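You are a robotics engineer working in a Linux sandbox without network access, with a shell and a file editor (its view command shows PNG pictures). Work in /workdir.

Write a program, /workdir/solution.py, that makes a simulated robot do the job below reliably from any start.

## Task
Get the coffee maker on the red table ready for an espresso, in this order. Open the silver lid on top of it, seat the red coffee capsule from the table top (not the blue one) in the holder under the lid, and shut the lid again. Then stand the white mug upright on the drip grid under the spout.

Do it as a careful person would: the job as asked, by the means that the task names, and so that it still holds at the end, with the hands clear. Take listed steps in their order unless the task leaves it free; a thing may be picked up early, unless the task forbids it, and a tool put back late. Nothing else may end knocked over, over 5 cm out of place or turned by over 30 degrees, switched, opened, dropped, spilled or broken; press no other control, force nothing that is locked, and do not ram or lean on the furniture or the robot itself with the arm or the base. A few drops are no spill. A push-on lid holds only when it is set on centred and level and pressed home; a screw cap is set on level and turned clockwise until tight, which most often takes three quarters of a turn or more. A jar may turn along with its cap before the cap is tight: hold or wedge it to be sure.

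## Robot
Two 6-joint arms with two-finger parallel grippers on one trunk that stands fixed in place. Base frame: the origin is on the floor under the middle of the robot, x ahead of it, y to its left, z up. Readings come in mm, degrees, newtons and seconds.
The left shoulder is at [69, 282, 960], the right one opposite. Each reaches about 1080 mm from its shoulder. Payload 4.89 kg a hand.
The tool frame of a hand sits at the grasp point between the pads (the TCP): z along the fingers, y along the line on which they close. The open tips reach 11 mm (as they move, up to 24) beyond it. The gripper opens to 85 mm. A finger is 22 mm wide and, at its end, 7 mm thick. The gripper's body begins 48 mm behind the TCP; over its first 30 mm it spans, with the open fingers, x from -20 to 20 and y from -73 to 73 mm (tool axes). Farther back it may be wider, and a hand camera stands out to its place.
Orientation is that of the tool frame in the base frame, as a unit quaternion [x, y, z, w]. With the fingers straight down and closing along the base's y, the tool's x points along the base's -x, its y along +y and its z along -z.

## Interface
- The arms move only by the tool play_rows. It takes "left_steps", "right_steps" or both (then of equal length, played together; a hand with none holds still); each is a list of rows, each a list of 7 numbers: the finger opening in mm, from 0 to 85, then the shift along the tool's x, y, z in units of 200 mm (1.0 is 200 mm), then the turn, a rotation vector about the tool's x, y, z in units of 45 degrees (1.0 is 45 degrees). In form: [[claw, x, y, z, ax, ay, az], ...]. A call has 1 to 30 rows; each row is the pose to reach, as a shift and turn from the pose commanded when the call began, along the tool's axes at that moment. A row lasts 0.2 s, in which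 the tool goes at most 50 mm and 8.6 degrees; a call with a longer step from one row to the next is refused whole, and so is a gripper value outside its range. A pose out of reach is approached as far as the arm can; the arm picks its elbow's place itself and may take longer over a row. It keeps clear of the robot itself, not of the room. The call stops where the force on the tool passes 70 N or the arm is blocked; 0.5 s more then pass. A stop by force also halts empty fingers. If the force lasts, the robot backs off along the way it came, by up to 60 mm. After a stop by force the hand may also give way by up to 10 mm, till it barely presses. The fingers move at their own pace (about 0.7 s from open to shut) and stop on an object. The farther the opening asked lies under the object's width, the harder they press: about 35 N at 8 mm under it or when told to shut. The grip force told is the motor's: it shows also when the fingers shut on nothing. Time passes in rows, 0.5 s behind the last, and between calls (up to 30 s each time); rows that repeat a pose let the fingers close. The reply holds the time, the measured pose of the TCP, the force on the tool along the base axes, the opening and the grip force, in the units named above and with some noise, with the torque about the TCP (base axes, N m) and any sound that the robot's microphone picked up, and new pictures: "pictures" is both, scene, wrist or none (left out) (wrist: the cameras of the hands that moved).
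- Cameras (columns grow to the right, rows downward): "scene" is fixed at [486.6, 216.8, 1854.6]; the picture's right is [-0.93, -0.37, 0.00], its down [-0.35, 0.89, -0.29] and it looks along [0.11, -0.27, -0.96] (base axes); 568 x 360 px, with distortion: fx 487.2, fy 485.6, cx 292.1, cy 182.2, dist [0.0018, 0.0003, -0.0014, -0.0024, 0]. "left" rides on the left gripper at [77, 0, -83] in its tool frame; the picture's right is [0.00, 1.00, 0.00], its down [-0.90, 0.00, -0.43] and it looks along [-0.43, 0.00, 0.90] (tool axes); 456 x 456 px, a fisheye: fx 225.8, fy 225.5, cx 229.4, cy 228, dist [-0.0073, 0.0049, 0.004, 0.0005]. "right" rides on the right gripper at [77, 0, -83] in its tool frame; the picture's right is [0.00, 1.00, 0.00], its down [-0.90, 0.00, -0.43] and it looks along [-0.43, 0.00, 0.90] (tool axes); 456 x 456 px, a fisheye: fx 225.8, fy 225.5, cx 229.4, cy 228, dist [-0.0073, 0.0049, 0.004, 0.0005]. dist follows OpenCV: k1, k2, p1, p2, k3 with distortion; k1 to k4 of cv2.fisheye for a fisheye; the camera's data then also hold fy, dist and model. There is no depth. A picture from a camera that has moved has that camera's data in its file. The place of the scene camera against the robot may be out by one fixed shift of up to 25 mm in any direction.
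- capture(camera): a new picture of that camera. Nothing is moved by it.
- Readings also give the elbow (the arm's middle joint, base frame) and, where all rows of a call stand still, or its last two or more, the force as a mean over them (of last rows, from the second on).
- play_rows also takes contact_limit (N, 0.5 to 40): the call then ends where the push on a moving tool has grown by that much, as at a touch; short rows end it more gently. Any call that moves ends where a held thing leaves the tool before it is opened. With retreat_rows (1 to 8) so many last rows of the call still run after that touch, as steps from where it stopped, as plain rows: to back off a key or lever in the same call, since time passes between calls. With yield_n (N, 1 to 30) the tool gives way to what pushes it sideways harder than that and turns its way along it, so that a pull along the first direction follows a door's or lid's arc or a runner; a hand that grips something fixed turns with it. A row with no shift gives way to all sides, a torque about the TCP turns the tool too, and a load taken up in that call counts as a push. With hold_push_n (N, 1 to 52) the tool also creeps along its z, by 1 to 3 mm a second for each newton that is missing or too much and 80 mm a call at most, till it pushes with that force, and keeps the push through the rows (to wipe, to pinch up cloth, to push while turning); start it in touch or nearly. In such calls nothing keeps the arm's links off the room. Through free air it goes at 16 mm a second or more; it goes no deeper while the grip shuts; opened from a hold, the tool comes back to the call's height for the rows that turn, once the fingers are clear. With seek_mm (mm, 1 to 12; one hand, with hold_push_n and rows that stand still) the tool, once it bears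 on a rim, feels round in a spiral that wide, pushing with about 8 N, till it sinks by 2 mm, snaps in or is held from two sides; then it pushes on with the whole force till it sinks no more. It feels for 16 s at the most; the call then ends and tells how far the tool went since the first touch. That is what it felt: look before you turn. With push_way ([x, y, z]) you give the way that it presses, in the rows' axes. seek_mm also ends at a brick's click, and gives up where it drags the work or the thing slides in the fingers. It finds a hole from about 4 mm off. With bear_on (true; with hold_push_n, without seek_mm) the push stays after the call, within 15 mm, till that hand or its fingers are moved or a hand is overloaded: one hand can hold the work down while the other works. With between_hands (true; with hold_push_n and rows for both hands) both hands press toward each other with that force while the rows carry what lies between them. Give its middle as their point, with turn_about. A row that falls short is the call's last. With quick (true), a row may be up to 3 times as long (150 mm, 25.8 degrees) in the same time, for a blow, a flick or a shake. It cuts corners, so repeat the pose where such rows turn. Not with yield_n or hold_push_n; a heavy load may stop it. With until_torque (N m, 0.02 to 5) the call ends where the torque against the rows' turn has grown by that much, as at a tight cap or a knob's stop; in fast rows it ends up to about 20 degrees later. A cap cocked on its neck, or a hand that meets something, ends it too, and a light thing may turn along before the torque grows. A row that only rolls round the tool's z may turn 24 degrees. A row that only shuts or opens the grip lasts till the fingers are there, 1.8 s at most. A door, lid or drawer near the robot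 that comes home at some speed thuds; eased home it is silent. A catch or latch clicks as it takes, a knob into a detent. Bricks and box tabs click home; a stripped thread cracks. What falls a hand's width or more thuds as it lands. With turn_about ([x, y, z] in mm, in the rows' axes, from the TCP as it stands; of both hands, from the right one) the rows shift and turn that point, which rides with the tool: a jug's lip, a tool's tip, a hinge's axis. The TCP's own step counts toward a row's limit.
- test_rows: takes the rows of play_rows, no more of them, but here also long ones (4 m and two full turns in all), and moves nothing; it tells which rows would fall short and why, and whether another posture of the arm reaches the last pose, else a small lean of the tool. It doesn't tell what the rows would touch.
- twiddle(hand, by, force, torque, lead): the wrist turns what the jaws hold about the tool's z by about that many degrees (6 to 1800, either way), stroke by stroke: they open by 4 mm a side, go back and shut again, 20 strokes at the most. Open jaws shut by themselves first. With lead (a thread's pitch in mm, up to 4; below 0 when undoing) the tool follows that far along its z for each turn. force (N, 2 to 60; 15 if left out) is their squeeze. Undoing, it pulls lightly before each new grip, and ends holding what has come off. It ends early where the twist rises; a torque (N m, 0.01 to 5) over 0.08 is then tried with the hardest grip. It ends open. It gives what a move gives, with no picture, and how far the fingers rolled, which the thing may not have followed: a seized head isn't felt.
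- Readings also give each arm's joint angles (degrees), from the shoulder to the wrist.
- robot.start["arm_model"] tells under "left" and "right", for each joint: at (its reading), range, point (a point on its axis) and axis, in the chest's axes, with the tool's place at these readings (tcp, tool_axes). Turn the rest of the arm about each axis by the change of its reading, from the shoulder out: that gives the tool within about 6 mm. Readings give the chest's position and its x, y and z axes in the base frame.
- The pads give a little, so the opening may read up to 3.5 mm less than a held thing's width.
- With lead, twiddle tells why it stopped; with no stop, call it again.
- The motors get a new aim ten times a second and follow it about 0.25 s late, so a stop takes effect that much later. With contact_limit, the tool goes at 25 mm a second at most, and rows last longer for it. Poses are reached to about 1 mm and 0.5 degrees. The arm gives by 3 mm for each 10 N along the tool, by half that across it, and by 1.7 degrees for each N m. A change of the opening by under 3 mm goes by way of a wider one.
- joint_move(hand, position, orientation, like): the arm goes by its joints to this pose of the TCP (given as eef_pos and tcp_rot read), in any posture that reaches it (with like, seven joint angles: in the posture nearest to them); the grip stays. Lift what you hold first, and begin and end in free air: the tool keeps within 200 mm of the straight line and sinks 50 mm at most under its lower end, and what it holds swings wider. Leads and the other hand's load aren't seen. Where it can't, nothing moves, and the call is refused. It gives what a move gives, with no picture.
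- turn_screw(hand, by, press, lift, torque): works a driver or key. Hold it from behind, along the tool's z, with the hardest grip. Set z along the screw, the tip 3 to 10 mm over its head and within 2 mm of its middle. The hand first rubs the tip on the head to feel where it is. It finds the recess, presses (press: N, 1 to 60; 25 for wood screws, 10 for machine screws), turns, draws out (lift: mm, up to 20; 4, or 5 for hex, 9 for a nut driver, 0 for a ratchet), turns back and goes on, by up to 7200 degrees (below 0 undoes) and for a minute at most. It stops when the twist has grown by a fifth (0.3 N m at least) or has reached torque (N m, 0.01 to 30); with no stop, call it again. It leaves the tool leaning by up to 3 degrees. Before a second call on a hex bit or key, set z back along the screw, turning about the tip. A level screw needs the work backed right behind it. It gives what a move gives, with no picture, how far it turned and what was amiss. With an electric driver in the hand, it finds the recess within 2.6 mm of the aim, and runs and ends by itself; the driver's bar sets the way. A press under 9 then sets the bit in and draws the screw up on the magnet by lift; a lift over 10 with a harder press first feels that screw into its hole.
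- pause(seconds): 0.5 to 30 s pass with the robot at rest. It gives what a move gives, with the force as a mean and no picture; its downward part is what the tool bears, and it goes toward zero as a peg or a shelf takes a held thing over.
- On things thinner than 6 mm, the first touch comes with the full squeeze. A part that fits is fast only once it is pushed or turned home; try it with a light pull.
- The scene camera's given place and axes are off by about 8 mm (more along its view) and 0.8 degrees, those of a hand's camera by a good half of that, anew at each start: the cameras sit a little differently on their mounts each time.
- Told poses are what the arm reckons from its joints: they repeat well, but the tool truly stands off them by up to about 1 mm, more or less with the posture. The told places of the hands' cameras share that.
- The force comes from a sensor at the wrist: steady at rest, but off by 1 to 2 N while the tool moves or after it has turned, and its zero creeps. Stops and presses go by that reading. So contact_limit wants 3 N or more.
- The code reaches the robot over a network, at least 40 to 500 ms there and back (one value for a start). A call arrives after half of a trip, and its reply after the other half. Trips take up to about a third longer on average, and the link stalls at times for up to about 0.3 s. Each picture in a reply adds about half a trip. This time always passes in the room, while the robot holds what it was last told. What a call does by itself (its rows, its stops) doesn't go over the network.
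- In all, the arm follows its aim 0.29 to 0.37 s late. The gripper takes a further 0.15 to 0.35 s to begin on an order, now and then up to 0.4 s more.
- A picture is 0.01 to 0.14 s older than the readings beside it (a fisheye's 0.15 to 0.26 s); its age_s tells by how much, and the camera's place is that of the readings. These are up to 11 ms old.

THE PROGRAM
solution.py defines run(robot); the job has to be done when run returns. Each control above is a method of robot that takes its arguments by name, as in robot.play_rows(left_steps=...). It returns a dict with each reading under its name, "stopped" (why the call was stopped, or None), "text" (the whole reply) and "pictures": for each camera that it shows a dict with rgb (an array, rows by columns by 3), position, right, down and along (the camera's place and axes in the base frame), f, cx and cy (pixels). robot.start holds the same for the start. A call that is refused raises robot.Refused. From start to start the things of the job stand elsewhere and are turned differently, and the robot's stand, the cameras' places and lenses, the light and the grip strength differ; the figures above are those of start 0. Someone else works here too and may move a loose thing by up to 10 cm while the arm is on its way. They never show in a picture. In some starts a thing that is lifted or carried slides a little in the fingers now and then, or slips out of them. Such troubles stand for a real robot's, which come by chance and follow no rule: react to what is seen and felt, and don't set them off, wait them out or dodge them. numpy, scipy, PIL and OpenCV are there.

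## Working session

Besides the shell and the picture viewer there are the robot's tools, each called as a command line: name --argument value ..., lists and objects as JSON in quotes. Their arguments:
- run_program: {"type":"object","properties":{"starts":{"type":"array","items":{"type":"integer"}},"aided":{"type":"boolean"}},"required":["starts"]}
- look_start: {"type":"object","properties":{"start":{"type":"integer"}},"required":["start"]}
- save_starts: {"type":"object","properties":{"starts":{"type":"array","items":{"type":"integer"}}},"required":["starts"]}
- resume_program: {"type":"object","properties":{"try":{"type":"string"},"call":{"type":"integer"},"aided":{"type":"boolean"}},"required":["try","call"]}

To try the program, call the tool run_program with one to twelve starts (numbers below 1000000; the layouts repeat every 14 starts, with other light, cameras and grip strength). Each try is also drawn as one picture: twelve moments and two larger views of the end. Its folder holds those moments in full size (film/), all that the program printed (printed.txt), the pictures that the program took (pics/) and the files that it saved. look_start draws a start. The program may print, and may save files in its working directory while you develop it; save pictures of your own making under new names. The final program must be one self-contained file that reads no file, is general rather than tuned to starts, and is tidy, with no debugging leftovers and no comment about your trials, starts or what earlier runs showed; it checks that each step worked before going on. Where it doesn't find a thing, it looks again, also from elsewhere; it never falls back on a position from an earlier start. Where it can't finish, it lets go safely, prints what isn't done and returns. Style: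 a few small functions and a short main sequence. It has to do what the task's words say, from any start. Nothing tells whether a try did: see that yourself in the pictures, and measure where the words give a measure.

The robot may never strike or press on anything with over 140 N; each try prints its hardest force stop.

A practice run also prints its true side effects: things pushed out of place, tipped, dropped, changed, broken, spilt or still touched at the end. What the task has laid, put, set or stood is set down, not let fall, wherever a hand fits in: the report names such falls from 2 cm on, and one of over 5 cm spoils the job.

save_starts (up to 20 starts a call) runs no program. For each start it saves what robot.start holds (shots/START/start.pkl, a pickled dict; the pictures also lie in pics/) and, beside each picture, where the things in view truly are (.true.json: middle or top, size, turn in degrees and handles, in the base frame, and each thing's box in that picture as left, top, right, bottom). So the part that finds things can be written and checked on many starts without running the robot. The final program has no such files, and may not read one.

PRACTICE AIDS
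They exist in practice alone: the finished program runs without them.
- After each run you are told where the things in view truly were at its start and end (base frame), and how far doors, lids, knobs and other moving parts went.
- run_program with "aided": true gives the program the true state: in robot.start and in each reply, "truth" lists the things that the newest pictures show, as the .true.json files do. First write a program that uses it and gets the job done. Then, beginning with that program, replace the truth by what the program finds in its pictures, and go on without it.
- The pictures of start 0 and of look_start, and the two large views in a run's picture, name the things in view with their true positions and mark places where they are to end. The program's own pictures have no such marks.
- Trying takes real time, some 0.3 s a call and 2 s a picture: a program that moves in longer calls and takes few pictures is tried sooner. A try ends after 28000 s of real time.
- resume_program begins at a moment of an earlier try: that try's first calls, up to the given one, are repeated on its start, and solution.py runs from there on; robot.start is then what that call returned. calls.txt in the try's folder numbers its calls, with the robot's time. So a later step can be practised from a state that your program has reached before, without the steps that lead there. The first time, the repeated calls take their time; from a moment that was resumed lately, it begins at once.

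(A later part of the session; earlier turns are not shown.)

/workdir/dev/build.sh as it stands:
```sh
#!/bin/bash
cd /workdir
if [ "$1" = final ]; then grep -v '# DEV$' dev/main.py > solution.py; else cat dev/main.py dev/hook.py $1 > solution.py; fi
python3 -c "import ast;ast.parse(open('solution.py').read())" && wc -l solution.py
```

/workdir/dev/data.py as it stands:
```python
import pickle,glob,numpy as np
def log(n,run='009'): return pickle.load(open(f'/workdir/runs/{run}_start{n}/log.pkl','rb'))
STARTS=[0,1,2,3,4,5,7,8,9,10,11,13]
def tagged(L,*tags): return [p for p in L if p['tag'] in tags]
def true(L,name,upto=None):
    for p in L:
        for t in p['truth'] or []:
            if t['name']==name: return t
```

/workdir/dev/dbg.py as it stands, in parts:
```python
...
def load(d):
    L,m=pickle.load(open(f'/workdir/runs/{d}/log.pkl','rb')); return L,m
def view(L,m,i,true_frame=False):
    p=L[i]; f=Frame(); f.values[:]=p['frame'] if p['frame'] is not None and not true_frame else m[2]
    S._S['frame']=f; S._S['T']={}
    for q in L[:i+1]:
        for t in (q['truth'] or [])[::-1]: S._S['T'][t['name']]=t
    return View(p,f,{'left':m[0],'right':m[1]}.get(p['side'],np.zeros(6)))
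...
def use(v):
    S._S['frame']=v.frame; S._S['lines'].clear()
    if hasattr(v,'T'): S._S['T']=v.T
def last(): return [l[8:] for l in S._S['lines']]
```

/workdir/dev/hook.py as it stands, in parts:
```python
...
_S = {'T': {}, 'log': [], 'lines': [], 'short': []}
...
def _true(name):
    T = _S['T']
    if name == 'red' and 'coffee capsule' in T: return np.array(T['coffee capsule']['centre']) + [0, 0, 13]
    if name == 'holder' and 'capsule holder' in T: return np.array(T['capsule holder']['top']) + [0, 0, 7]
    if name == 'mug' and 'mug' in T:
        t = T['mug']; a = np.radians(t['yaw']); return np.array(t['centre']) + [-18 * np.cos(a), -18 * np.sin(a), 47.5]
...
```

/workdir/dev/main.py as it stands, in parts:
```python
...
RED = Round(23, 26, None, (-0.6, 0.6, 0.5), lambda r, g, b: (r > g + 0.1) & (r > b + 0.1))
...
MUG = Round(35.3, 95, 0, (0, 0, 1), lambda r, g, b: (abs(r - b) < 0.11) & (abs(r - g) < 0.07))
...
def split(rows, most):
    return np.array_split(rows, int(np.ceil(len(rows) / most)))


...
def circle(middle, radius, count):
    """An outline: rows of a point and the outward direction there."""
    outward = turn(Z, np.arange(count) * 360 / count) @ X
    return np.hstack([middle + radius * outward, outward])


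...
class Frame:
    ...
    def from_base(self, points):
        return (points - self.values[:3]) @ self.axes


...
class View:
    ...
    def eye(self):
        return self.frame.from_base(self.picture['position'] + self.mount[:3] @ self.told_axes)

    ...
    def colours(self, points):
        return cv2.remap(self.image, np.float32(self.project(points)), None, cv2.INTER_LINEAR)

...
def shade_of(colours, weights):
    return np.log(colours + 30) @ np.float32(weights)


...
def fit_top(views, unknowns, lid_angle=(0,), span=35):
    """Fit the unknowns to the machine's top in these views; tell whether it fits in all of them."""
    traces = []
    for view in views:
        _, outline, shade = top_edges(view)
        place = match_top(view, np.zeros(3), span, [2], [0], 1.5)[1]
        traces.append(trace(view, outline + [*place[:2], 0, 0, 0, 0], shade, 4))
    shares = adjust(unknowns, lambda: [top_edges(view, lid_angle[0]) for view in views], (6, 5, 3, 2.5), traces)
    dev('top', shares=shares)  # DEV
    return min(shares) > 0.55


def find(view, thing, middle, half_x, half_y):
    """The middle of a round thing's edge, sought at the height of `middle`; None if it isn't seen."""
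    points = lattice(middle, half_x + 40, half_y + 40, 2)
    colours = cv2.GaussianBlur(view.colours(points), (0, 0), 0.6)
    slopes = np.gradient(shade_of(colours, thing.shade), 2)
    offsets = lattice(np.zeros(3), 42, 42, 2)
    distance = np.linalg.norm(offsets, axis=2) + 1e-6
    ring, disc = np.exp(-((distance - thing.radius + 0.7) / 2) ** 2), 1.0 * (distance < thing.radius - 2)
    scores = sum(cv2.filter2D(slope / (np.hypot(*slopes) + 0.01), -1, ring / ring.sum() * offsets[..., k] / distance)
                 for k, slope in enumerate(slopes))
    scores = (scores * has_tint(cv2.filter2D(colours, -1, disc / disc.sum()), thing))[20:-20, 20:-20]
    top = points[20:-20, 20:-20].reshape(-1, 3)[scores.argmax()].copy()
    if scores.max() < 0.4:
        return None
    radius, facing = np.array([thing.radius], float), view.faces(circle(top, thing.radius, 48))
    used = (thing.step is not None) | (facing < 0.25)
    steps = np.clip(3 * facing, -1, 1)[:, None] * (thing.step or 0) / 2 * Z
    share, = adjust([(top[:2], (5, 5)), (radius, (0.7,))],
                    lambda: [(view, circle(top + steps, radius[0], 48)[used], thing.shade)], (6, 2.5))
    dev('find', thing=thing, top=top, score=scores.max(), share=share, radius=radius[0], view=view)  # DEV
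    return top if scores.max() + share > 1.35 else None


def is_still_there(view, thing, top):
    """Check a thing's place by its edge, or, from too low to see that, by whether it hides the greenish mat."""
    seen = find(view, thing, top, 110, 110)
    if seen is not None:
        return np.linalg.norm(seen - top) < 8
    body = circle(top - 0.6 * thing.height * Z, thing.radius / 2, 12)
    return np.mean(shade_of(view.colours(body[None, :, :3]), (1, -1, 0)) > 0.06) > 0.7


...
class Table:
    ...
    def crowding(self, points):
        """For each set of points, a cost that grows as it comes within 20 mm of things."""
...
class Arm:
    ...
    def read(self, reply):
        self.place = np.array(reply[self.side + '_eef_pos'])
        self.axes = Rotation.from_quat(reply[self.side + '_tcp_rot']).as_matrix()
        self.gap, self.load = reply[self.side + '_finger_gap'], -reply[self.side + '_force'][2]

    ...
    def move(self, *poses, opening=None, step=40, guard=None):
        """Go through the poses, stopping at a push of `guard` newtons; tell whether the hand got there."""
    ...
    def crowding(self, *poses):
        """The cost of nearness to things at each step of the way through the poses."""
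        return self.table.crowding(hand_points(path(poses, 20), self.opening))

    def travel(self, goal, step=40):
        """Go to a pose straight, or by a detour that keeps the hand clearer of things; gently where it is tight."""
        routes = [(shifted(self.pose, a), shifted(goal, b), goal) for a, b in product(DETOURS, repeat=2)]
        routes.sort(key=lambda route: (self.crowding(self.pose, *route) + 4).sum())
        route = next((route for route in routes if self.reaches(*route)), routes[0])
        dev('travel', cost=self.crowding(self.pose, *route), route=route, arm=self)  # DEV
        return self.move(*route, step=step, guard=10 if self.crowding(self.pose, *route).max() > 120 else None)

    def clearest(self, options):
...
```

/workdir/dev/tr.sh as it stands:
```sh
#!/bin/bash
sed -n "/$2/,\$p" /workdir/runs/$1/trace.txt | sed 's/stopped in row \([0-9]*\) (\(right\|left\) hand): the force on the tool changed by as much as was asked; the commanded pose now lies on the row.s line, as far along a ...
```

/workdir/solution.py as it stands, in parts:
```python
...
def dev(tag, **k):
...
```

run_program --starts '[17,29,31,36,37,38]' --aided true

```text
start 17: the program ran to its end; ended at 405 s after 223 calls; force stops 0; side effects: none; picture: runs/016_start17/film.png
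truly, at the start (base frame, mm): coffee maker lid middle [728.0, 135.0, 1003.0], turned to -0.0 degrees (shut 0.0, open 100.0); coffee capsule middle [750.0, -3.0, 734.0], turned -158.0 degrees; mug middle [807.0, -211.0, 769.0], turned -119.0 degrees; coffee maker cup stand top [708.0, 134.0, 732.0], turned -90.0 degrees
truly, at the end (base frame, mm): coffee maker lid middle [727.0, 135.0, 1004.0], turned to 0.9 degrees (shut 0.0, open 100.0); mug middle [715.0, 150.0, 780.0], turned 67.0 degrees; coffee maker cup stand top [708.0, 134.0, 732.0], turned -90.0 degrees
truly, parts that move: coffee maker lid turns from 0 (shut) to 100 (open) degrees: -0 at the start, -0 to 96.9 on the way, 0.9 at the end; lungo button slides from 0 (shut) to 2 (open) mm: -0 at the start, -0 to -0 on the way, -0 at the end; espresso button slides from 0 (shut) to 2 (open) mm: -0 at the start, -0 to -0 on the way, -0 at the end; yellow bottle lamp button slides from 0 (shut) to 2 (open) mm: -0 at the start, -0 to -0 on the way, -0 at the end; upper red drawer slides from 0 (shut) to 240 (open) mm: 0 at the start, 0 to 0 on the way, 0 at the end; lower red drawer slides from 0 (shut) to 240 (open) mm: 0 at the start, 0 to 0 on the way, 0 at the end
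cal [-1.1 -0.1  1.6  0.2] | red [ -45. -137.] [-0.5  0.4] | lid 0.8 True [-1.3 -0.2  1.8  0.3] 0.9 | mug [  20. -330.] [-0.8  0.6] h -120 -119.0 |   move right [ -40.4 -329.5 -206.8   90.     0.     0. ] off [-0.7  0.   7.2] gap 78.8 F [0.1, 0.0, -1.2] guard 5 stopped in row 2: T held [13.1  5.7 50. ] tilt 1 | mug [ -40. -326.] [-0.6  0. ] h -114 -112.0 | mug [ -40. -326.] [-0.5  0. ] h -114 -112.0 | mug [ -40. -326.] [-0.6 -0.1] h -114 -112.0 | mug [ -87. -330.] [-0.8  0.8] h 69 69.0 |   move right [ -93.9 -271.  -203.1   24.3   62.     0. ] off [-0.7  0.1 12.5] gap 78.5 F [0.1, -0.6, 1.6] guard 5 stopped in row 1: T held [44.2 12.9 31.3] tilt 1 | mug [ -97. -274.] [-0.8  0.3] h 81 78.0

start 29: the program ran to its end; ended at 450 s after 170 calls; force stops 0; side effects: none; picture: runs/016_start29/film.png
truly, at the start (base frame, mm): coffee maker lid middle [828.0, 135.0, 1003.0], turned to -0.0 degrees (shut 0.0, open 100.0); coffee capsule middle [855.0, -34.0, 734.0], turned -95.0 degrees; mug middle [850.0, -275.0, 769.0], turned -164.0 degrees; coffee maker cup stand top [808.0, 134.0, 732.0], turned -90.0 degrees
truly, at the end (base frame, mm): coffee maker lid middle [827.0, 135.0, 1004.0], turned to 0.9 degrees (shut 0.0, open 100.0); mug middle [812.0, 151.0, 780.0], turned 69.0 degrees
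truly, parts that move: coffee maker lid turns from 0 (shut) to 100 (open) degrees: -0 at the start, -0 to 96 on the way, 0.9 at the end; lungo button slides from 0 (shut) to 2 (open) mm: -0 at the start, -0 to -0 on the way, -0 at the end; espresso button slides from 0 (shut) to 2 (open) mm: -0 at the start, -0 to -0 on the way, -0 at the end; yellow bottle lamp button slides from 0 (shut) to 2 (open) mm: -0 at the start, -0 to -0 on the way, -0 at the end; upper red drawer slides from 0 (shut) to 240 (open) mm: 0 at the start, 0 to 0 on the way, 0 at the end; lower red drawer slides from 0 (shut) to 240 (open) mm: 0 at the start, 0 to 0 on the way, 0 at the end
cal [-1.  -0.6  0.7 -0.9] | red [ -36. -169.] [0.5 0.4] | lid 0.8 True [-2.3 -1.3  0.7 -0.8] 0.9 | mug [ -21. -403.] [-0.7  0.7] h -165 -164.0 | mug [ -88. -380.] [0.4 0.3] h 72 71.0

start 31: the program ran to its end; ended at 353 s after 167 calls; force stops 0; side effects: none; picture: runs/016_start31/film.png
truly, at the start (base frame, mm): coffee maker lid middle [728.0, 135.0, 1003.0], turned to -0.0 degrees (shut 0.0, open 100.0); coffee capsule middle [750.0, -3.0, 734.0], turned -158.0 degrees; mug middle [807.0, -211.0, 769.0], turned -119.0 degrees; coffee maker cup stand top [708.0, 134.0, 732.0], turned -90.0 degrees
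truly, at the end (base frame, mm): coffee maker lid middle [727.0, 135.0, 1004.0], turned to 0.9 degrees (shut 0.0, open 100.0); mug middle [713.0, 152.0, 780.0], turned 69.0 degrees
truly, parts that move: coffee maker lid turns from 0 (shut) to 100 (open) degrees: -0 at the start, -0 to 97.3 on the way, 0.9 at the end; espresso button slides from 0 (shut) to 2 (open) mm: -0 at the start, -0 to -0 on the way, -0 at the end; lungo button slides from 0 (shut) to 2 (open) mm: -0 at the start, -0 to -0 on the way, -0 at the end; yellow bottle lamp button slides from 0 (shut) to 2 (open) mm: -0 at the start, -0 to -0 on the way, -0 at the end; upper red drawer slides from 0 (shut) to 240 (open) mm: 0 at the start, 0 to 0 on the way, 0 at the end; lower red drawer slides from 0 (shut) to 240 (open) mm: 0 at the start, 0 to 0 on the way, 0 at the end
cal [ 0.1  0.2 -1.3 -0.4] | red [ -43. -138.] [0.8 0.3] | lid 1.2 True [-0.9  0.3 -1.3 -0.3] 0.9 | mug [  23. -329.] [-0.4  1.2] h -120 -119.0 |   move right [ -86.7 -329.9 -206.1   90.     0.     0. ] off [0.1 0.  7.9] gap 78.1 F [0.5, 0.0, -3.0] guard 5 stopped in row 2: T held [15.8  7.4 47.7] tilt 1 | mug [ -85. -330.] [ 1.2 -0.2] h -117 -115.0 | mug [ -88. -330.] [0.5 0.4] h 72 71.0

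start 36: the program ran to its end; ended at 357 s after 160 calls; force stops 0; side effects: none; picture: runs/016_start36/film.png
truly, at the start (base frame, mm): coffee maker lid middle [828.0, 135.0, 1003.0], turned to -0.0 degrees (shut 0.0, open 100.0); coffee capsule middle [793.0, -81.0, 734.0], turned 112.0 degrees; mug middle [844.0, -244.0, 769.0], turned -94.0 degrees; coffee maker cup stand top [808.0, 134.0, 732.0], turned -90.0 degrees
truly, at the end (base frame, mm): coffee maker lid middle [827.0, 135.0, 1004.0], turned to 0.9 degrees (shut 0.0, open 100.0); mug middle [813.0, 150.0, 780.0], turned 70.0 degrees; coffee maker cup stand top [808.0, 134.0, 732.0], turned -90.0 degrees
truly, parts that move: coffee maker lid turns from 0 (shut) to 100 (open) degrees: -0 at the start, -0 to 97 on the way, 0.9 at the end; espresso button slides from 0 (shut) to 2 (open) mm: -0 at the start, -0 to -0 on the way, -0 at the end; lungo button slides from 0 (shut) to 2 (open) mm: -0 at the start, -0 to -0 on the way, -0 at the end; yellow bottle lamp button slides from 0 (shut) to 2 (open) mm: -0 at the start, -0 to -0 on the way, -0 at the end; upper red drawer slides from 0 (shut) to 240 (open) mm: 0 at the start, 0 to 0 on the way, 0 at the end; lower red drawer slides from 0 (shut) to 240 (open) mm: 0 at the start, 0 to 0 on the way, 0 at the end
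cal [-0.4 -0.8  1.  -0.6] | red [ -99. -216.] [0.3 0.1] | red [ -59. -273.] [1.2 0.1] | lid 0.9 True [-1.  -1.1  1.1 -0.4] 0.9 | mug [ -45. -360.] [1.  0.6] h -93 -94.0 | mug [ -87. -360.] [-0.  1.] h 66 66.0

start 37: the program ran to its end; ended at 286 s after 138 calls; force stops 0; side effects: none; picture: runs/016_start37/film.png
truly, at the start (base frame, mm): coffee maker lid middle [778.0, 185.0, 1003.0], turned to -0.0 degrees (shut 0.0, open 100.0); coffee capsule middle [735.0, 45.0, 734.0], turned 34.0 degrees; mug middle [770.0, -104.0, 769.0], turned 3.0 degrees; coffee maker cup stand top [758.0, 184.0, 732.0], turned -90.0 degrees
truly, at the end (base frame, mm): coffee maker lid middle [777.0, 185.0, 1004.0], turned to 0.9 degrees (shut 0.0, open 100.0); mug middle [764.0, 200.0, 780.0], turned 68.0 degrees; coffee maker cup stand top [758.0, 184.0, 732.0], turned -90.0 degrees
truly, parts that move: coffee maker lid turns from 0 (shut) to 100 (open) degrees: -0 at the start, -0 to 97.8 on the way, 0.9 at the end; espresso button slides from 0 (shut) to 2 (open) mm: -0 at the start, -0 to -0 on the way, -0 at the end; lungo button slides from 0 (shut) to 2 (open) mm: -0 at the start, -0 to -0 on the way, -0 at the end; yellow bottle lamp button slides from 0 (shut) to 2 (open) mm: -0 at the start, -0 to -0 on the way, -0 at the end; upper red drawer slides from 0 (shut) to 240 (open) mm: 0 at the start, 0 to 0 on the way, 0 at the end; lower red drawer slides from 0 (shut) to 240 (open) mm: 0 at the start, 0 to 0 on the way, 0 at the end
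cal [-0.1 -0.3  0.3 -0.3] | red [-109. -140.] [0.3 0.2] | lid 0.7 True [-0.2 -0.3  0.4 -0.3] 0.9 | mug [ -91. -289.] [-0.1  0.9] h 3 3.0 | mug [ -87. -288.] [0.9 0.9] h 72 70.0

start 38: the program ran to its end; ended at 315 s after 141 calls; force stops 0; side effects: none; picture: runs/016_start38/film.png
truly, at the start (base frame, mm): coffee maker lid middle [778.0, 135.0, 1003.0], turned to -0.0 degrees (shut 0.0, open 100.0); coffee capsule middle [751.0, 6.0, 734.0], turned -51.0 degrees; mug middle [830.0, -278.0, 770.0], turned 167.0 degrees; coffee maker cup stand top [758.0, 134.0, 732.0], turned -90.0 degrees
truly, at the end (base frame, mm): coffee maker lid middle [777.0, 135.0, 1004.0], turned to 0.9 degrees (shut 0.0, open 100.0); mug middle [766.0, 149.0, 780.0], turned 66.0 degrees; coffee maker cup stand top [758.0, 134.0, 732.0], turned -90.0 degrees
truly, parts that move: coffee maker lid turns from 0 (shut) to 100 (open) degrees: -0 at the start, -0 to 97 on the way, 0.9 at the end; lungo button slides from 0 (shut) to 2 (open) mm: -0 at the start, -0 to -0 on the way, -0 at the end; espresso button slides from 0 (shut) to 2 (open) mm: -0 at the start, -0 to -0 on the way, -0 at the end; yellow bottle lamp button slides from 0 (shut) to 2 (open) mm: -0 at the start, -0 to -0 on the way, -0 at the end; upper red drawer slides from 0 (shut) to 240 (open) mm: 0 at the start, 0 to 0 on the way, 0 at the end; lower red drawer slides from 0 (shut) to 240 (open) mm: 0 at the start, 0 to 0 on the way, 0 at the end
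cal [-1.2  0.6  1.3  0.5] | red [ -95. -129.] [-1.   0.2] | lid 1.3 True [-1.1  0.7  1.4  0.6] 0.9 | mug [  -1. -417.] [-1.5  1.2] h 168 167.0 | mug [ -87. -380.] [-0.7  0.3] h 72 68.0
```

```bash
cd /workdir; dev/tr.sh 016_start17 'DONE shut' | grep -v 'find red' | sed -n 14,75p | cut -c1-170
```

```text
 203 clearest [ 19.7 -329.6 -226. 90. 0. 0. ] [ -87. -330. -166. -80. 0. 0.] cost 272
 203 travel [0. 0. 0.] [0. 0. 0.] cost max 0 sum 0
 206 move right [ 19.7 -329.6 -167.8 90. 0. 0. ] off [-0. -0.1 0.2] gap 85.3 F [2.8, 1.0, 1.7] 
 208 move right [ 19.6 -329.6 -190.8 90. 0. 0. ] off [-0.1 -0.1 0.2] gap 85.3 F [-0.1, 0.0, -0.1] guard 6 
 208 find mug [ 19.5 -330.3 -208. ] score 0.73 share 0.62 r 36.7 OK err [-1. -0.1 1.3] pic 20
 211 move right [ 20.1 -329.5 -225.9 90. 0. 0. ] off [0.4 0. 0.1] gap 85.3 F [-0.2, 0.3, 0.0] guard 5 
 212 grip right 66 78.0
 214 move right [ 19.6 -329.3 -208.5 90. 0. 0. ] off [-0.1 0.2 -0.5] gap 78.0 F [-0.4, -0.1, -3.4] guard 10 held [16.5 9. 30.3] tilt 1
 218 move right [ -40.1 -329.4 -206.8 90. 0. 0. ] off [-0.5 0.2 1.4] gap 78.8 F [1.3, 0.4, 0.0] guard 10 held [13.2 5.9 50. ] tilt 1
 219 move right [ -39.7 -329.6 -207. 90. 0. 0. ] off [-0.1 0.1 1.2] gap 78.8 F [0.0, 0.5, -1.8] guard 4 stopped in row 3: T held [13.1 6. 49.9] tilt 1
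 220 move right [ -40.4 -329.5 -206.8 90. 0. 0. ] off [-0.7 0. 7.2] gap 78.8 F [0.1, 0.0, -1.2] guard 5 stopped in row 2: T held [13.1 5.7 50. ] tilt 1
 221 grip right 85 85.3
 223 move right [ -40.4 -329.5 -126.7 90. 0. 0. ] off [0. 0. 0.1] gap 85.3 F [-0.9, 0.3, -0.1] 
 223 travel [0. 0. 0.] [0. 0. 0.] cost max 0 sum 0
 228 move right [-169.5 -289.9 41. 0. 10. 0. ] off [ 0.2 0.1 -0.6] gap 85.3 F [-2.5, -1.5, -0.5] 
 228 find mug [ -39.7 -325.9 -208. ] score 0.79 share 1.00 r 35.1 OK err [-0.2 0. 1.3] pic 21
 228 clearest [ -39.7 -325.9 -93. -40. 12. 0. ] [ -39.7 -325.9 -93. -40. 12. 0. ] cost 0
 228 travel [0. 0. 0.] [0. 0. 0.] cost max 0 sum 0
 231 move right [ -40. -326.1 -92.7 -40. 12. 0. ] off [-0.3 -0.1 0.3] gap 85.3 F [-4.1, -1.3, -1.0] 
 231 find mug [ -40.5 -325.7 -208. ] score 0.80 share 0.98 r 36.1 OK err [-1.1 0.2 1.3] pic 22
 231 clearest [ -40.5 -325.7 -93. -10. 12. 0. ] [ -40.5 -325.7 -93. -10. 12. 0. ] cost 0
 231 travel [0. 0. 0.] [0. 0. 0.] cost max 0 sum 0
 234 move right [ -40.4 -325.5 -93.2 -10. 12. 0. ] off [ 0.1 0.2 -0.2] gap 85.3 F [-3.2, -1.2, -0.8] 
 234 find mug [ -40.1 -325.9 -208. ] score 0.79 share 0.94 r 36.2 OK err [-0.6 0. 1.3] pic 23
 234 mug [ -40. -326.] [-0.6 0. ] h -114 -112.0
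 234 clearest [ -40.1 -325.9 -226. 90. 0. 0. ] [ -87. -330. -166. -86. 0. 0.] cost 272
 234 travel [0. 0. 0.] [0. 0. 0.] cost max 0 sum 0
 239 move right [ -40.1 -325.5 -167.7 90. 0. 0. ] off [0. 0.4 0.3] gap 85.3 F [-0.5, 0.4, 1.3] 
 241 move right [ -39.9 -326.1 -191.3 90. 0. 0. ] off [ 0.2 -0.1 -0.3] gap 85.3 F [0.5, -0.9, -0.1] guard 6 
 241 find mug [ -40.3 -326.3 -208. ] score 0.73 share 0.58 r 36.7 no err [-0.8 -0.4 1.3] pic 24
 243 move right [ -40. -326.1 -152.9 90. 0. 0. ] off [-0.1 0. 0.1] gap 85.3 F [-0.3, -0.8, -0.6] 
 243 travel [0. 0. 0.] [0. 0. 0.] cost max 0 sum 0
 248 move right [-170.2 -291.3 41. 0. 10. 0. ] off [-0.5 -1.3 -0.6] gap 85.3 F [-1.8, -1.0, -1.7] 
 248 find mug [ -39.3 -326.4 -208. ] score 0.79 share 1.00 r 35.2 OK err [ 0.2 -0.4 1.3] pic 25
 248 clearest [ -39.3 -326.4 -93. 50. 12. 0. ] [ -39.3 -326.4 -93. 50. 12. 0. ] cost 0
 248 travel [0. 0. 0.] [0. 0. 0.] cost max 0 sum 0
 251 move right [ -39.7 -326.8 -93.1 50. 12. 0. ] off [-0.4 -0.4 -0.1] gap 85.3 F [-1.0, -0.4, -0.5] 
 251 find mug [ -39.7 -325.7 -208. ] score 0.79 share 0.98 r 36.0 OK err [-0.2 0.2 1.3] pic 26
 251 clearest [ -39.7 -325.7 -93. 20. 12. 0. ] [ -39.7 -325.7 -93. 20. 12. 0. ] cost 0
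 251 travel [0. 0. 0.] [0. 0. 0.] cost max 0 sum 0
 254 move right [ -39.8 -325.1 -93.1 20. 12. 0. ] off [-0.1 0.7 -0.1] gap 85.3 F [-1.9, -0.8, -0.8] 
 254 find mug [ -40. -325.9 -208. ] score 0.79 share 0.94 r 36.1 OK err [-0.5 0. 1.3] pic 27
 254 mug [ -40. -326.] [-0.5 0. ] h -114 -112.0
 254 clearest [ -40. -325.9 -226. 90. 0. 0. ] [ -87. -330. -166. -86. 0. 0.] cost 272
 254 travel [0. 0. 0.] [0. 0. 0.] cost max 0 sum 0
 258 move right [ -39.9 -326. -167.7 90. 0. 0. ] off [ 0.1 -0. 0.3] gap 85.3 F [0.4, -0.2, -0.2] 
 261 move right [ -39.8 -325.9 -191. 90. 0. 0. ] off [0.2 0.1 0. ] gap 85.3 F [-0.2, -0.8, 0.0] guard 6 
 261 find mug [ -40.3 -326.4 -208. ] score 0.72 share 0.56 r 36.6 no err [-0.9 -0.4 1.3] pic 28
 262 move right [ -39.4 -326.6 -153. 90. 0. 0. ] off [ 0.4 -0.7 0. ] gap 85.3 F [0.0, -0.3, -0.8] 
 262 travel [0. 0. 0.] [0. 0. 0.] cost max 0 sum 0
 267 move right [-169.1 -288.2 42. 0. 10. 0. ] off [0.6 1.8 0.4] gap 85.3 F [-2.0, -1.0, -1.3] 
 267 find mug [ -39.7 -326. -208. ] score 0.80 share 1.00 r 35.1 OK err [-0.3 -0.1 1.3] pic 29
 267 clearest [ -39.7 -326. -93. 80. 12. 0. ] [ -39.7 -326. -93. 80. 12. 0. ] cost 0
 267 travel [0. 0. 0.] [0. 0. 0.] cost max 0 sum 0
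 271 move right [ -39.6 -326.7 -93.4 80. 12. 0. ] off [ 0.1 -0.6 -0.4] gap 85.3 F [0.0, -0.4, -0.8] 
 271 find mug [ -40. -325.7 -208. ] score 0.79 share 1.00 r 35.9 OK err [-0.5 0.3 1.3] pic 30
 271 clearest [ -40. -325.7 -93. -40. 12. 0. ] [ -40. -325.7 -93. -40. 12. 0. ] cost 0
 271 travel [0. 0. 0.] [0. 0. 0.] cost max 0 sum 0
 277 move right [ -40.3 -325.2 -92.9 -40. 12. 0. ] off [-0.3 0.4 0.1] gap 85.3 F [-3.3, -1.5, -1.3] 
 277 find mug [ -40.1 -326.1 -208. ] score 0.82 share 1.00 r 36.1 OK err [-0.6 -0.1 1.3] pic 31
 277 mug [ -40. -326.] [-0.6 -0.1] h -114 -112.0
 277 clearest [ -40.1 -326.1 -226. 90. 0. 0. ] [ -87. -330. -166. -86. 0. 0.] cost 272
```

```bash
cd /workdir; dev/tr.sh 016_start29 'DONE open' | sed -n 1,75p | cut -c1-160
```

```text
 229 DONE open the lid
 229 travel [0. 0. 0.] [0. 0. 0.] cost max 0 sum 0
 232 move right [-169.5 -290.4 40.5 0.3 10. 0. ] off [ 0.2 -0.4 -1.1] gap 85.2 F [0.0, -1.1, 2.0] 
 232 find red [ -32.7 -169.5 -277. ] score 0.70 share 1.00 r 23.0 OK err [ 3.6 -0.5 0.7] pic 21
 232 find mug [ -22.4 -405.8 -208. ] score 0.81 share 1.00 r 35.3 OK err [-2.2 -1. 0.2] pic 21
 232 clearest [ -32.7 -169.5 -162. -10. 12. 0. ] [ -32.7 -169.5 -162. -10. 12. 0. ] cost 0
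 232 travel [0. 0. 0.] [0. 0. 0.] cost max 0 sum 0
 237 move right [ -32.1 -170.9 -161.9 -10. 12. 0. ] off [ 0.6 -1.4 0.1] gap 85.2 F [-0.7, -0.5, 1.1] 
 237 find red [ -35.7 -168.9 -277. ] score 0.60 share 1.00 r 23.1 OK err [0.7 0.1 0.7] pic 22
 237 find mug [ -25.4 -402.2 -208. ] score 0.68 share 1.00 r 34.9 OK err [-5.1 2.8 0.2] pic 22
 237 clearest [ -35.7 -168.9 -162. 50. 12. 0. ] [ -35.7 -168.9 -162. 50. 12. 0. ] cost 0
 237 travel [0. 0. 0.] [0. 0. 0.] cost max 0 sum 0
 242 move right [ -35.2 -168.8 -162.3 50. 12. 0. ] off [ 0.4 0.1 -0.3] gap 85.2 F [0.9, -1.2, 6.1] 
 242 find red [ -35.8 -168.6 -277. ] score 0.57 share 1.00 r 23.2 OK err [0.5 0.4 0.7] pic 23
 242 red [ -36. -169.] [0.5 0.4]
 242 clearest [ -39.6 -169.3 -268.6 10. 37. 0. ] [ -39.6 -169.3 -168.6 10. 37. 0. ] cost 88
 242 travel [0. 0. 0.] [0. 0. 0.] cost max 0 sum 0
 248 move right [ -39.6 -169.1 -167.4 10. 37. 0. ] off [-0.1 0.2 0.6] gap 68.4 F [0.9, -1.4, 3.2] 
 252 move right [ -39.3 -169.2 -233.5 10. 37. 0. ] off [0.2 0.1 0.1] gap 68.0 F [-0.5, 0.1, 0.7] guard 6 
 256 move right [ -39.4 -169.4 -268.9 10. 37. 0. ] off [ 0.1 -0.1 -0.3] gap 68.0 F [0.0, -0.3, 0.3] guard 5 
 258 grip right 35 46.0
 260 move right [ -39.4 -169.8 -169. 10. 37. 0. ] off [ 0. -0.5 -0.4] gap 46.0 F [0.4, -0.2, -1.4] held [10.5 0.2 19.3] tilt 0
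 260 travel [0. 0. 0.] [0. 0. 0.] cost max 0 sum 0
 265 move right [ -95.3 -171.7 0.1 14. 37. 0. ] off [-0.6 -0.7 -0.3] gap 46.0 F [0.5, -0.1, -0.5] held [10.7 -0.1 19.2] tilt 1
 274 move right [-79.1 -0.9 -3.5 14. 37. 0. ] off [0.6 0. 0.1] gap 46.0 F [-0.2, -0.2, -0.3] guard 8 held [10.9 -0.5 19.6] tilt 0
 276 move right [-79.3 -1. -20.2 14. 37. 0. ] off [-0.2 -0.1 -0.6] gap 46.0 F [0.0, 0.3, 0.5] guard 5 held [10.9 -0.4 20. ] tilt 0
 278 move right [-79.3 -0.9 -27.5 14. 37. 0. ] off [-0.2 -0. 14.1] gap 46.0 F [-0.2, -0.1, 0.9] guard 4 stopped in row 7: T held [10.8 -0.5 19.7] tilt 1
 280 grip right 60 60.1
 282 move right [-88.5 -1.7 12.2 14. 37. 0. ] off [ 0.8 -0.8 -0.4] gap 60.1 F [0.2, -0.7, -1.1] 
 282 travel [ 0. 0. 80.] [0. 0. 0.] cost max 1521 sum 1759
 290 move right [-126.4 -24.5 58.5 22. 28. 0. ] off [-0.5 0.4 0.7] gap 84.8 F [0.0, 0.3, 1.3] guard 10 
 290 find red [-73.5 0.3 -39. ] score 0.80 share 1.00 r 22.7 OK err [ 0.5 -0.1 1.7] pic 25
 290 travel [0. 0. 0.] [0. 0. 0.] cost max 0 sum 0
 294 move right [-248.7 -330.4 101.1 0. 10. 0. ] off [ 1.3 -0.4 1.1] gap 84.8 F [-1.1, 1.1, -0.7] 
 294 DONE seat the red capsule
 298 move left [ 21.7 0.1 198.3 0. 32. 0. ] off [ 0.1 0.1 -0.8] gap 0.0 F [-0.4, 0.5, 0.9] 
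 302 move left [ 37.1 0.1 150. 0. 32. 0. ] off [0.5 0.1 0.9] gap 0.0 F [-0.1, -0.4, -0.3] guard 6 
 312 move left [-124.8 -0.4 48.8 0. 7. 0. ] off [-0.8 -0.4 0.2] gap 0.0 F [-0.7, 1.3, 0.7] guard 12 
 315 move left [-127.9 0.2 28.6 0. 5.6 0. ] off [ 1.5 0.2 11.4] gap 0.0 F [0.8, -0.4, 1.0] guard 8 stopped in row 15 (left hand): T
 318 move left [-128.1 0.1 88.3 0. 5.6 0. ] off [-0.2 -0.1 -0.3] gap 0.0 F [-0.1, -0.1, -0.2] 
 319 move left [-109.6 0.4 131.3 0. 10. 0. ] off [ 0.2 0.4 -0.3] gap 84.8 F [0.3, -0.1, -0.2] 
 319 top [0.99]
 319 lid 0.8 True [-2.3 -1.3 0.7 -0.8] 0.9
 319 travel [0. 0. 0.] [0. 0. 0.] cost max 0 sum 0
 324 move left [-329.9 150.3 169.6 0. 15. 0. ] off [ 0.1 0.3 -0.4] gap 85.2 F [0.5, -0.6, 0.1] 
 324 DONE shut the lid
 324 travel [0. 0. 0.] [0. 0. 0.] cost max 0 sum 0
 327 move right [-169.5 -290.4 41.8 0. 10. 0. ] off [ 0.3 -0.4 0.2] gap 84.8 F [-1.3, 1.0, -0.6] 
 327 find mug [ -21.9 -404.7 -208. ] score 0.80 share 0.96 r 35.2 OK err [-1.8 -0.6 0.2] pic 27
 327 clearest [ -21.9 -404.7 -93. 20. 12. 0. ] [ -21.9 -404.7 -93. 20. 12. 0. ] cost 0
 327 travel [0. 0. 0.] [0. 0. 0.] cost max 0 sum 0
 332 move right [ -22.2 -404.5 -93.1 20. 12. 0. ] off [-0.4 0.3 -0.1] gap 84.8 F [-0.9, 0.8, 0.3] 
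 332 find mug [ -19.9 -403.5 -208. ] score 0.80 share 1.00 r 36.3 OK err [0.2 0.6 0.2] pic 28
 332 clearest [ -19.9 -403.5 -93. 80. 12. 0. ] [ -19.9 -403.5 -93. 80. 12. 0. ] cost 0
 332 travel [0. 0. 0.] [0. 0. 0.] cost max 0 sum 0
 337 move right [ -20. -403.5 -92.9 80. 12. 0. ] off [-0.1 -0.1 0.1] gap 84.8 F [0.5, 1.1, 4.2] 
 337 find mug [ -20.7 -403.4 -208. ] score 0.80 share 1.00 r 36.1 OK err [-0.7 0.7 0.2] pic 29
 337 mug [ -21. -403.] [-0.7 0.7] h -165 -164.0
 337 clearest [ -20.7 -403.4 -226. 60. 0. 0. ] [ -87. -380. -166. -65. 0. 0.] cost 275
 337 travel [0. 0. 0.] [0. 0. 0.] cost max 0 sum 0
 341 move right [ -20.6 -403.2 -168.4 60. 0. 0. ] off [ 0.2 0.1 -0.4] gap 84.8 F [-0.3, 0.8, 3.1] 
 344 move right [ -21.5 -403.1 -191.3 60. 0. 0. ] off [-0.7 0.3 -0.3] gap 84.8 F [-0.3, 0.1, 0.1] guard 6 
 344 find mug [ -19.7 -403.8 -208. ] score 0.76 share 0.83 r 36.4 OK err [0.4 0.3 0.2] pic 30
 348 move right [ -20.4 -403.1 -226. 60. 0. 0. ] off [0.4 0.2 0. ] gap 84.8 F [0.4, -0.3, 0.1] guard 5 
 350 grip right 66 78.8
 352 move right [ -20.5 -403.4 -208.1 60. 0. 0. ] off [ 0.3 -0.1 -0.1] gap 78.8 F [0.2, 0.2, -3.7] guard 10 held [14.1 12.5 29.6] tilt 0
 356 move right [ -75.9 -384.7 -208. 60. 0. 0. ] off [-0. -0.8 0.1] gap 78.8 F [0.0, 0.0, -2.6] guard 10 held [13.5 12.6 29.7] tilt 0
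 358 move right [ -87.3 -380.2 -208.3 32.2 0. 0. ] off [-0.3 -0.2 -0.3] gap 78.8 F [-0.6, 0.2, -4.6] guard 10 held [13.1 12. 29.4] tilt 0
 361 move right [ -87.2 -380. -207.8 -2.5 0. 0. ] off [-0.2 -0. 0.2] gap 78.8 F [-0.5, 0.5, -5.1] guard 10 held [13. 12.3 30. ] tilt 0
 364 move right [ -87.1 -380.1 -208. -37.2 0. 0. ] off [-0.1 -0.1 0. ] gap 78.8 F [-0.7, -0.2, -5.2] guard 10 held [14. 12.1 29.7] tilt 0
 366 move right [ -87. -379.8 -208. -65. 0. 0. ] off [0. 0.2 0. ] gap 78.8 F [-0.7, 0.2, -4.7] guard 10 held [13.3 11.8 29.6] tilt 1
 368 move right [ -86.7 -380. -213.9 -65. 0. 0. ] off [ 0.3 -0.2 0.1] gap 78.8 F [0.1, -0.4, -2.7] guard 5 held [13.5 11.4 29.9] tilt 0
 370 move right [ -87.2 -379.8 -225.5 -65. 0. 0. ] off [-0.2 -0. 10.5] gap 78.8 F [0.1, 0.0, -2.4] guard 4 stopped in row 10: T held [13.2 12. 30.2] tilt 1
 372 grip right 85 85.2
 374 move right [ -86.7 -378.9 -145.7 -65. 0. 0. ] off [ 0.6 0.9 -0.3] gap 85.2 F [-0.4, 0.5, -0.9] 
```

```bash
cd /workdir; sed '/DONE open/q' runs/016_start29/trace.txt | sed 's/  */ /g; s/ guard None//' | cut -c1-150 | grep -v 'travel'
```

```text
 0 rough 0.88 [ 900. 115. 1040.] 0
 4 move left [-127.5 -0.5 184.8 0. 12. 0. ] off [-0.1 -0.5 -0. ] gap 85.2 F [0.2, -0.5, -0.7] 
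 4 near 0.85 [-1. -5. -1. 0.]
 8 move left [-109.9 -0.3 131.6 0. 10. 0. ] off [-0.1 -0.3 -0. ] gap 85.2 F [0.5, -0.5, -0.4] 
 13 move left [-82.9 23.4 115.5 -32. 26. -64. ] off [ 0.6 0.8 -0.1] gap 85.2 F [-0.1, -0.3, -1.2] 
 17 move left [ -61. 42.3 101.7 -60. 40. -120. ] off [-0.7 -0.4 0. ] gap 85.2 F [-0.7, 0.5, -0.9] 
 22 move left [-71.7 7.2 99.2 -29.9 40. -31.5] off [-0. 0. 0.] gap 85.2 F [0.8, -1.2, -1.1] 
 26 move left [-82.3 -27.8 96.9 0.2 40. 57.1] off [0. 0.2 0.2] gap 85.2 F [1.3, -1.4, -0.5] 
 31 move left [-90.7 -57.2 94.6 25. 40. 130. ] off [ 0.4 -0.3 -0. ] gap 85.2 F [0.8, -1.3, 0.8] 
 36 move left [-265.7 27.3 151.1 12.5 27.5 65. ] off [-0.4 0.9 -1.2] gap 85.2 F [1.0, -1.9, 0.3] 
 41 move left [-329.9 149.4 170.6 0. 15. 0. ] off [ 0.1 -0.6 0.6] gap 85.2 F [0.4, -0.5, -0.4] 
 45 move right [-129.3 -34.2 143. 30. 36. 0. ] off [-0.5 0.3 -0.1] gap 85.2 F [0.7, -1.2, 2.4] 
 51 move right [-153. 20.4 94. 10. 42. -125. ] off [ 0.6 -0.7 0.2] gap 85.2 F [1.1, -2.5, 8.0] 
 58 move right [-118.8 -14. 93.4 38.8 42. 5.7] off [ 0.3 0.3 -0.5] gap 85.2 F [1.3, -0.5, 2.5] 
 64 move right [-88.3 -46.2 93.4 65. 42. 125. ] off [-0.1 -0.1 -0.4] gap 85.2 F [-0.5, 2.4, -4.4] 
 76 move right [-224.2 -207.7 117.2 32.5 26. 62.5] off [-0.1 0.4 0.5] gap 85.2 F [0.3, -1.6, 2.7] guard 10 
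 82 move right [-249.9 -329.6 100. 0. 10. 0. ] off [0.1 0.4 0. ] gap 85.2 F [-0.1, -0.8, 2.1] guard 10 
 82 top [0.76, 0.92, 1.0, 0.94, 0.52, 0.88]
 82 rough 0.63 [ 975. -85. 1190.] 0
 82 rough 0.61 [1007.4 156. 1100. ] -48
 89 move left [ 379.8 419.9 1299.8 0. 25. 0. ] off [-0.2 -0.1 -0.2] gap 85.2 F [0.9, -0.5, -0.9] 
 93 move right [ 379.6 -419.1 1300.7 0. 25. 0. ] off [-0.4 0.9 0.7] gap 85.2 F [0.7, -1.4, 2.0] 
 93 rough 0.88 [ 900. 115. 1040.] 0
 100 move left [-126.8 1.4 185.9 0. 12. 0. ] off [0.6 1.4 1.1] gap 85.2 F [0.2, -0.6, -0.6] 
 100 near 0.85 [-1. -5. -1. 0.]
 103 move left [-109.6 -0.1 131.7 0. 10. 0. ] off [ 0.2 -0.1 0.1] gap 85.2 F [0.5, -0.5, -0.4] 
 108 move left [-83.2 22.1 115.7 -32. 26. -64. ] off [ 0.1 -0.6 0. ] gap 85.2 F [0.5, -0.2, -1.0] 
 112 move left [ -60.1 43.5 101.7 -60. 40. -120. ] off [0.2 0.8 0. ] gap 85.2 F [-0.6, 0.3, -1.0] 
 118 move left [-70.8 8.1 99.3 -29.9 40. -31.5] off [0.3 0.2 0.1] gap 85.2 F [1.0, -1.1, -1.3] 
 122 move left [-82.5 -28.4 96.3 0.2 40. 57.1] off [-0.5 -0.8 -0.4] gap 85.2 F [1.3, -1.3, -0.3] 
 126 move left [-90.3 -56.6 94.3 25. 40. 130. ] off [ 0.8 0.3 -0.3] gap 85.2 F [0.8, -1.4, 0.6] 
 132 move left [-266. 27. 152.4 12.5 27.5 65. ] off [-0.9 0.3 0.3] gap 85.2 F [1.1, -1.7, 0.0] 
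 136 move left [-330. 149.5 170.5 0. 15. 0. ] off [ 0. -0.5 0.5] gap 85.2 F [0.5, -0.7, -0.8] 
 141 move right [-128.3 -34.5 146.2 30. 36. 0. ] off [ 0.5 -0. 3.1] gap 85.2 F [0.9, -1.7, 4.3] 
 148 move right [-153.5 20.1 94.2 10. 42. -125. ] off [ 0.1 -1. 0.4] gap 85.2 F [0.8, -3.6, 10.0] 
 154 move right [-119.5 -14.3 93.9 38.8 42. 5.7] off [-0.1 0.2 -0.1] gap 85.2 F [1.4, -1.6, 4.4] 
 160 move right [-88.2 -46.3 94.3 65. 42. 125. ] off [ 0. -0.2 0.5] gap 85.2 F [-0.1, 1.0, -2.6] 
 172 move right [-223.6 -208.3 116. 32.5 26. 62.5] off [ 0.5 -0.2 -1.1] gap 85.2 F [0.3, -1.3, 2.7] guard 10 
 179 move right [-250.5 -329.5 100.3 0. 10. 0. ] off [-0.5 0.5 0.3] gap 85.2 F [-0.3, -0.1, 2.3] guard 10 
 179 top [0.77, 0.89, 1.0, 0.91, 0.86, 0.88]
 179 mounts [ 2.7 -1.9 -5.4 0.5 -0.3 -1.5] [ 3.5 2.6 2.1 -0.2 0.1 -0.9]
 179 cal [-1. -0.6 0.7 -0.9]
 186 move left [-116.2 1.2 55.5 0. 15. 90. ] off [ 0.2 1.2 -0.1] gap 25.6 F [0.7, -1.3, 1.4] 
 189 move left [-110. -0.7 31.5 0. 15. 90. ] off [-0.1 -0.7 0. ] gap 25.6 F [-0.4, 0.0, -0.4] guard 6 
 190 grip left 0 7.2
 195 move left [-92.2 0. 75. 0. 7.5 90. ] off [-1.3 0. -0. ] gap 7.2 F [-6.2, 0.9, 0.0] guard 18 
 197 grip left 26 26.4
 200 move left [-91.4 -0.1 135.1 0. 7.5 90. ] off [0.8 0. 0. ] gap 26.4 F [0.3, 0.2, -0.2] 
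 203 move left [-185.7 -0.2 118.4 0. 33.2 28.4] off [ 0.5 -0.2 0.5] gap 0.0 F [0.7, 1.0, -1.4] 
 207 move left [-209.3 0.4 -1.1 0. 70. 0. ] off [ 0.7 0.4 -0.8] gap 0.0 F [0.9, -0.2, -3.4] 
 210 move left [-170.4 0.3 -0.4 0. 70. 0. ] off [-0.4 0.3 -0.1] gap 0.0 F [-0.1, 0.4, -0.5] guard 6 
 219 move left [-56.2 -0.7 144.7 0. 70. 0. ] off [-1.3 -0.7 0.7] gap 0.0 F [-1.4, -0.2, 0.5] guard 10 
 222 move left [-169.3 0.2 139.5 0. 30. 0. ] off [ 0.7 0.2 -0.5] gap 0.0 F [-0.7, 0.7, 0.9] 
 224 move left [-129.2 0.4 69.5 0. 15. 0. ] off [-0. 0.4 -0.2] gap 85.2 F [-1.2, 1.0, 1.5] 
 224 find holder [-76.8 -1. -59. ] score 0.81 share 0.96 r 24.9 OK err [-1.8 -0.4 0.7] pic 20
 229 move left [-329.7 149.7 170.1 0. 15. 0. ] off [ 0.3 -0.3 0.1] gap 85.2 F [-1.3, 1.1, 1.9] 
 229 DONE open the lid
```

```bash
cd /workdir/dev; cat > t35.py <<'E'
from dbg import *
np.set_printoptions(precision=2)
R={'mat':[], 'mugtop':[], 'mugside':[], 'red':[]}
W=(-0.5,1,-0.5)
for d in sorted(glob.glob('../runs/01[3-6]_start*')):
    L,m=load(d.split('/')[-1])
    for i,p in enumerate(L):
        if p['side']!='right' or i<11: continue
        v=view(L,m,i); t=S._true('mug'); r=S._true('red')
        if t is None or r is None: continue
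        rim=v.frame.from_base(t); red=v.frame.from_base(r)
        f=lambda top,th: shade_of(v.colours(circle(top-0.6*th.height*Z,th.radius/2,12)[None,:,:3]),W)[0]
        if v.eye[2]<-190 and np.linalg.norm((v.eye-rim)[:2])<130 and abs(v.eye[1]-rim[1])<80 and v.eye[0]<rim[0]-70 and red[2]>-100: R['mugside'].append(np.percentile(f(rim,MUG),70))
        elif -130<v.eye[2]<-100 and np.linalg.norm((v.eye-rim)[:2])<90 and red[2]>-100: R['mugtop'].append(np.percentile(f(rim,MUG),70))
        elif v.eye[2]<-205 and red[2]<-200:
            S._S['T']={}; view(L,m,i-1); before=v.frame.from_base(S._true('red')); before[2]=-277
            R['red' if np.linalg.norm((before-red)[:2])<10 else 'mat'].append(np.percentile(f(before,RED),70))
for k,a in R.items(): print(k,len(a),np.percentile(a,[0,5,50,95,100]))
print(np.array(R['mat']))
E
python3 t35.py
```

```text
mat 6 [0.12 0.13 0.13 0.14 0.14]
mugtop 51 [0.03 0.04 0.06 0.09 0.09]
mugside 119 [-0.18 -0.16 -0.15 -0.13 -0.13]
red 35 [-0.16 -0.15 -0.05  0.23  0.25]
[0.13 0.13 0.13 0.14 0.14 0.12]
```

```bash
cd /workdir/dev; cat > t36.py <<'E'
from dbg import *
import re,collections
np.set_printoptions(precision=2)
out=collections.defaultdict(list)
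for d in sorted(glob.glob('../runs/01[3-6]_start*')):
    L,m=load(d.split('/')[-1])
    for i,p in enumerate(L):
        if p['side']!='right' or i<11: continue
        v=view(L,m,i); t=S._true('mug'); r=S._true('red')
        if t is None or r is None: continue
        rim=v.frame.from_base(t); red=v.frame.from_base(r); kind=None
        if v.eye[2]<-190 and np.linalg.norm((v.eye-rim)[:2])<130 and abs(v.eye[1]-rim[1])<80 and v.eye[0]<rim[0]-70 and red[2]>-100: kind,th,top='side',MUG,np.r_[rim[:2],-208]
        elif -135<v.eye[2]<-100 and np.linalg.norm((v.eye-rim)[:2])<105 and red[2]>-100: kind,th,top='top',MUG,np.r_[rim[:2],-208]
        elif v.eye[2]<-205 and red[2]<-200:
            S._S['T']={}; view(L,m,i-1); top=v.frame.from_base(S._true('red')); top[2]=-277; th=RED; view(L,m,i)
            kind='red' if np.linalg.norm((top-red)[:2])<10 else 'moved'
        if kind:
            use(v); find(v,th,top,110,110); l=last()
            if not l: out[kind].append(None); continue
            g=re.search(r'\[(.*?)\] score (\S+) share (\S+)',l[0]); pos=np.array(g[1].split(),float)
            out[kind].append((round(float(np.linalg.norm(pos-top))),round(float(g[2])+float(g[3]),2)))
for k,a in out.items(): print(k,len(a),'none',a.count(None),sorted([x for x in a if x],key=lambda x:x[1])[:24])
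E
python3 t36.py
```

```text
red 35 none 0 [(19, 0.56), (57, 0.7), (26, 0.71), (24, 0.74), (23, 0.75), (26, 0.75), (95, 0.76), (95, 0.76), (21, 0.77), (91, 0.77), (25, 0.81), (23, 0.84), (22, 0.89), (22, 1.01), (21, 1.04), (2, 1.1), (3, 1.16), (3, 1.26), (2, 1.31), (4, 1.35), (2, 1.37), (2, 1.46), (2, 1.46), (3, 1.48)]
side 119 none 119 []
top 51 none 0 [(1, 1.27), (1, 1.3), (1, 1.32), (1, 1.35), (1, 1.38), (1, 1.4), (1, 1.4), (1, 1.4), (1, 1.42), (0, 1.43), (1, 1.48), (2, 1.51), (1, 1.51), (0, 1.52), (2, 1.53), (1, 1.53), (1, 1.53), (1, 1.54), (2, 1.54), (2, 1.54), (1, 1.54), (1, 1.55), (1, 1.56), (2, 1.56)]
moved 6 none 0 [(59, 0.71), (47, 0.93), (99, 1.24), (93, 1.49), (60, 1.62), (69, 1.66)]
```

```bash
cd /workdir; grep -h '  top \[' runs/01[3-6]_*/trace.txt | awk '{$1="";$2="";print}' | python3 -c "
import sys,numpy as np
A=[eval(l) for l in sys.stdin]
six=np.array([a for a in A if len(a)==6]); one=np.array([a for a in A if len(a)==1]).ravel()
print(len(six),'min per view',six.min(0),'p10',np.percentile(six,10,axis=0),'mean min',np.sort(six.mean(1))[:4]); print(len(one),np.sort(one)[:6])"
cd dev; python3 - <<'E'
s=open('main.py').read()
def rep(a,b):
    global s
    assert s.count(a)==1,(s.count(a),a)
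    s=s.replace(a,b)
rep("def find(view, thing, middle, half_x, half_y):","def find(view, thing, middle, half_x, half_y, least=1.35):")
rep("return top if scores.max() + share > 1.35 else None","return top if scores.max() + share > least else None")
rep("seen = find(view, thing, top, 110, 110)","seen = find(view, thing, top, 110, 110, least=1.15)")
rep('''        dev('travel', cost=self.crowding(self.pose, *route), route=route, arm=self)  # DEV
        return self.move(*route, step=step, guard=10 if self.crowding(self.pose, *route).max() > 120 else None)
''','''        costs = self.crowding(self.pose, *route)
        dev('travel', cost=costs, route=route, arm=self)  # DEV
        return self.move(*route, step=step, guard=12 if costs.max() > costs[0] + 120 else None)
''')
rep("    return min(shares) > 0.55","    return min(shares) > 0.45 and np.mean(shares) > 0.7")
open('main.py','w').write(s)
E
./build.sh final; cd ..; python3 -m pyflakes solution.py 2>&1 | head; awk 'length>120' solution.py
```

```text
37 min per view [0.69 0.89 0.95 0.28 0.38 0.16] p10 [0.864 0.92  0.972 0.9   0.814 0.88 ] mean min [0.66166667 0.675      0.83666667 0.865     ]
34 [0.95 0.96 0.96 0.97 0.97 0.97]
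794 solution.py
python3.13: No module named pyflakes
             'right': [((-225, -90, 165), 30, 36, 0), ((-165, -45, 185), 10, 42, -125), ((-155, -40, 185), 65, 42, 125)]}
            if fit_top(views, [(frame.values, (15, 15, 15, 4)), (left.mount, mount_spread), (right.mount, mount_spread)]):
```

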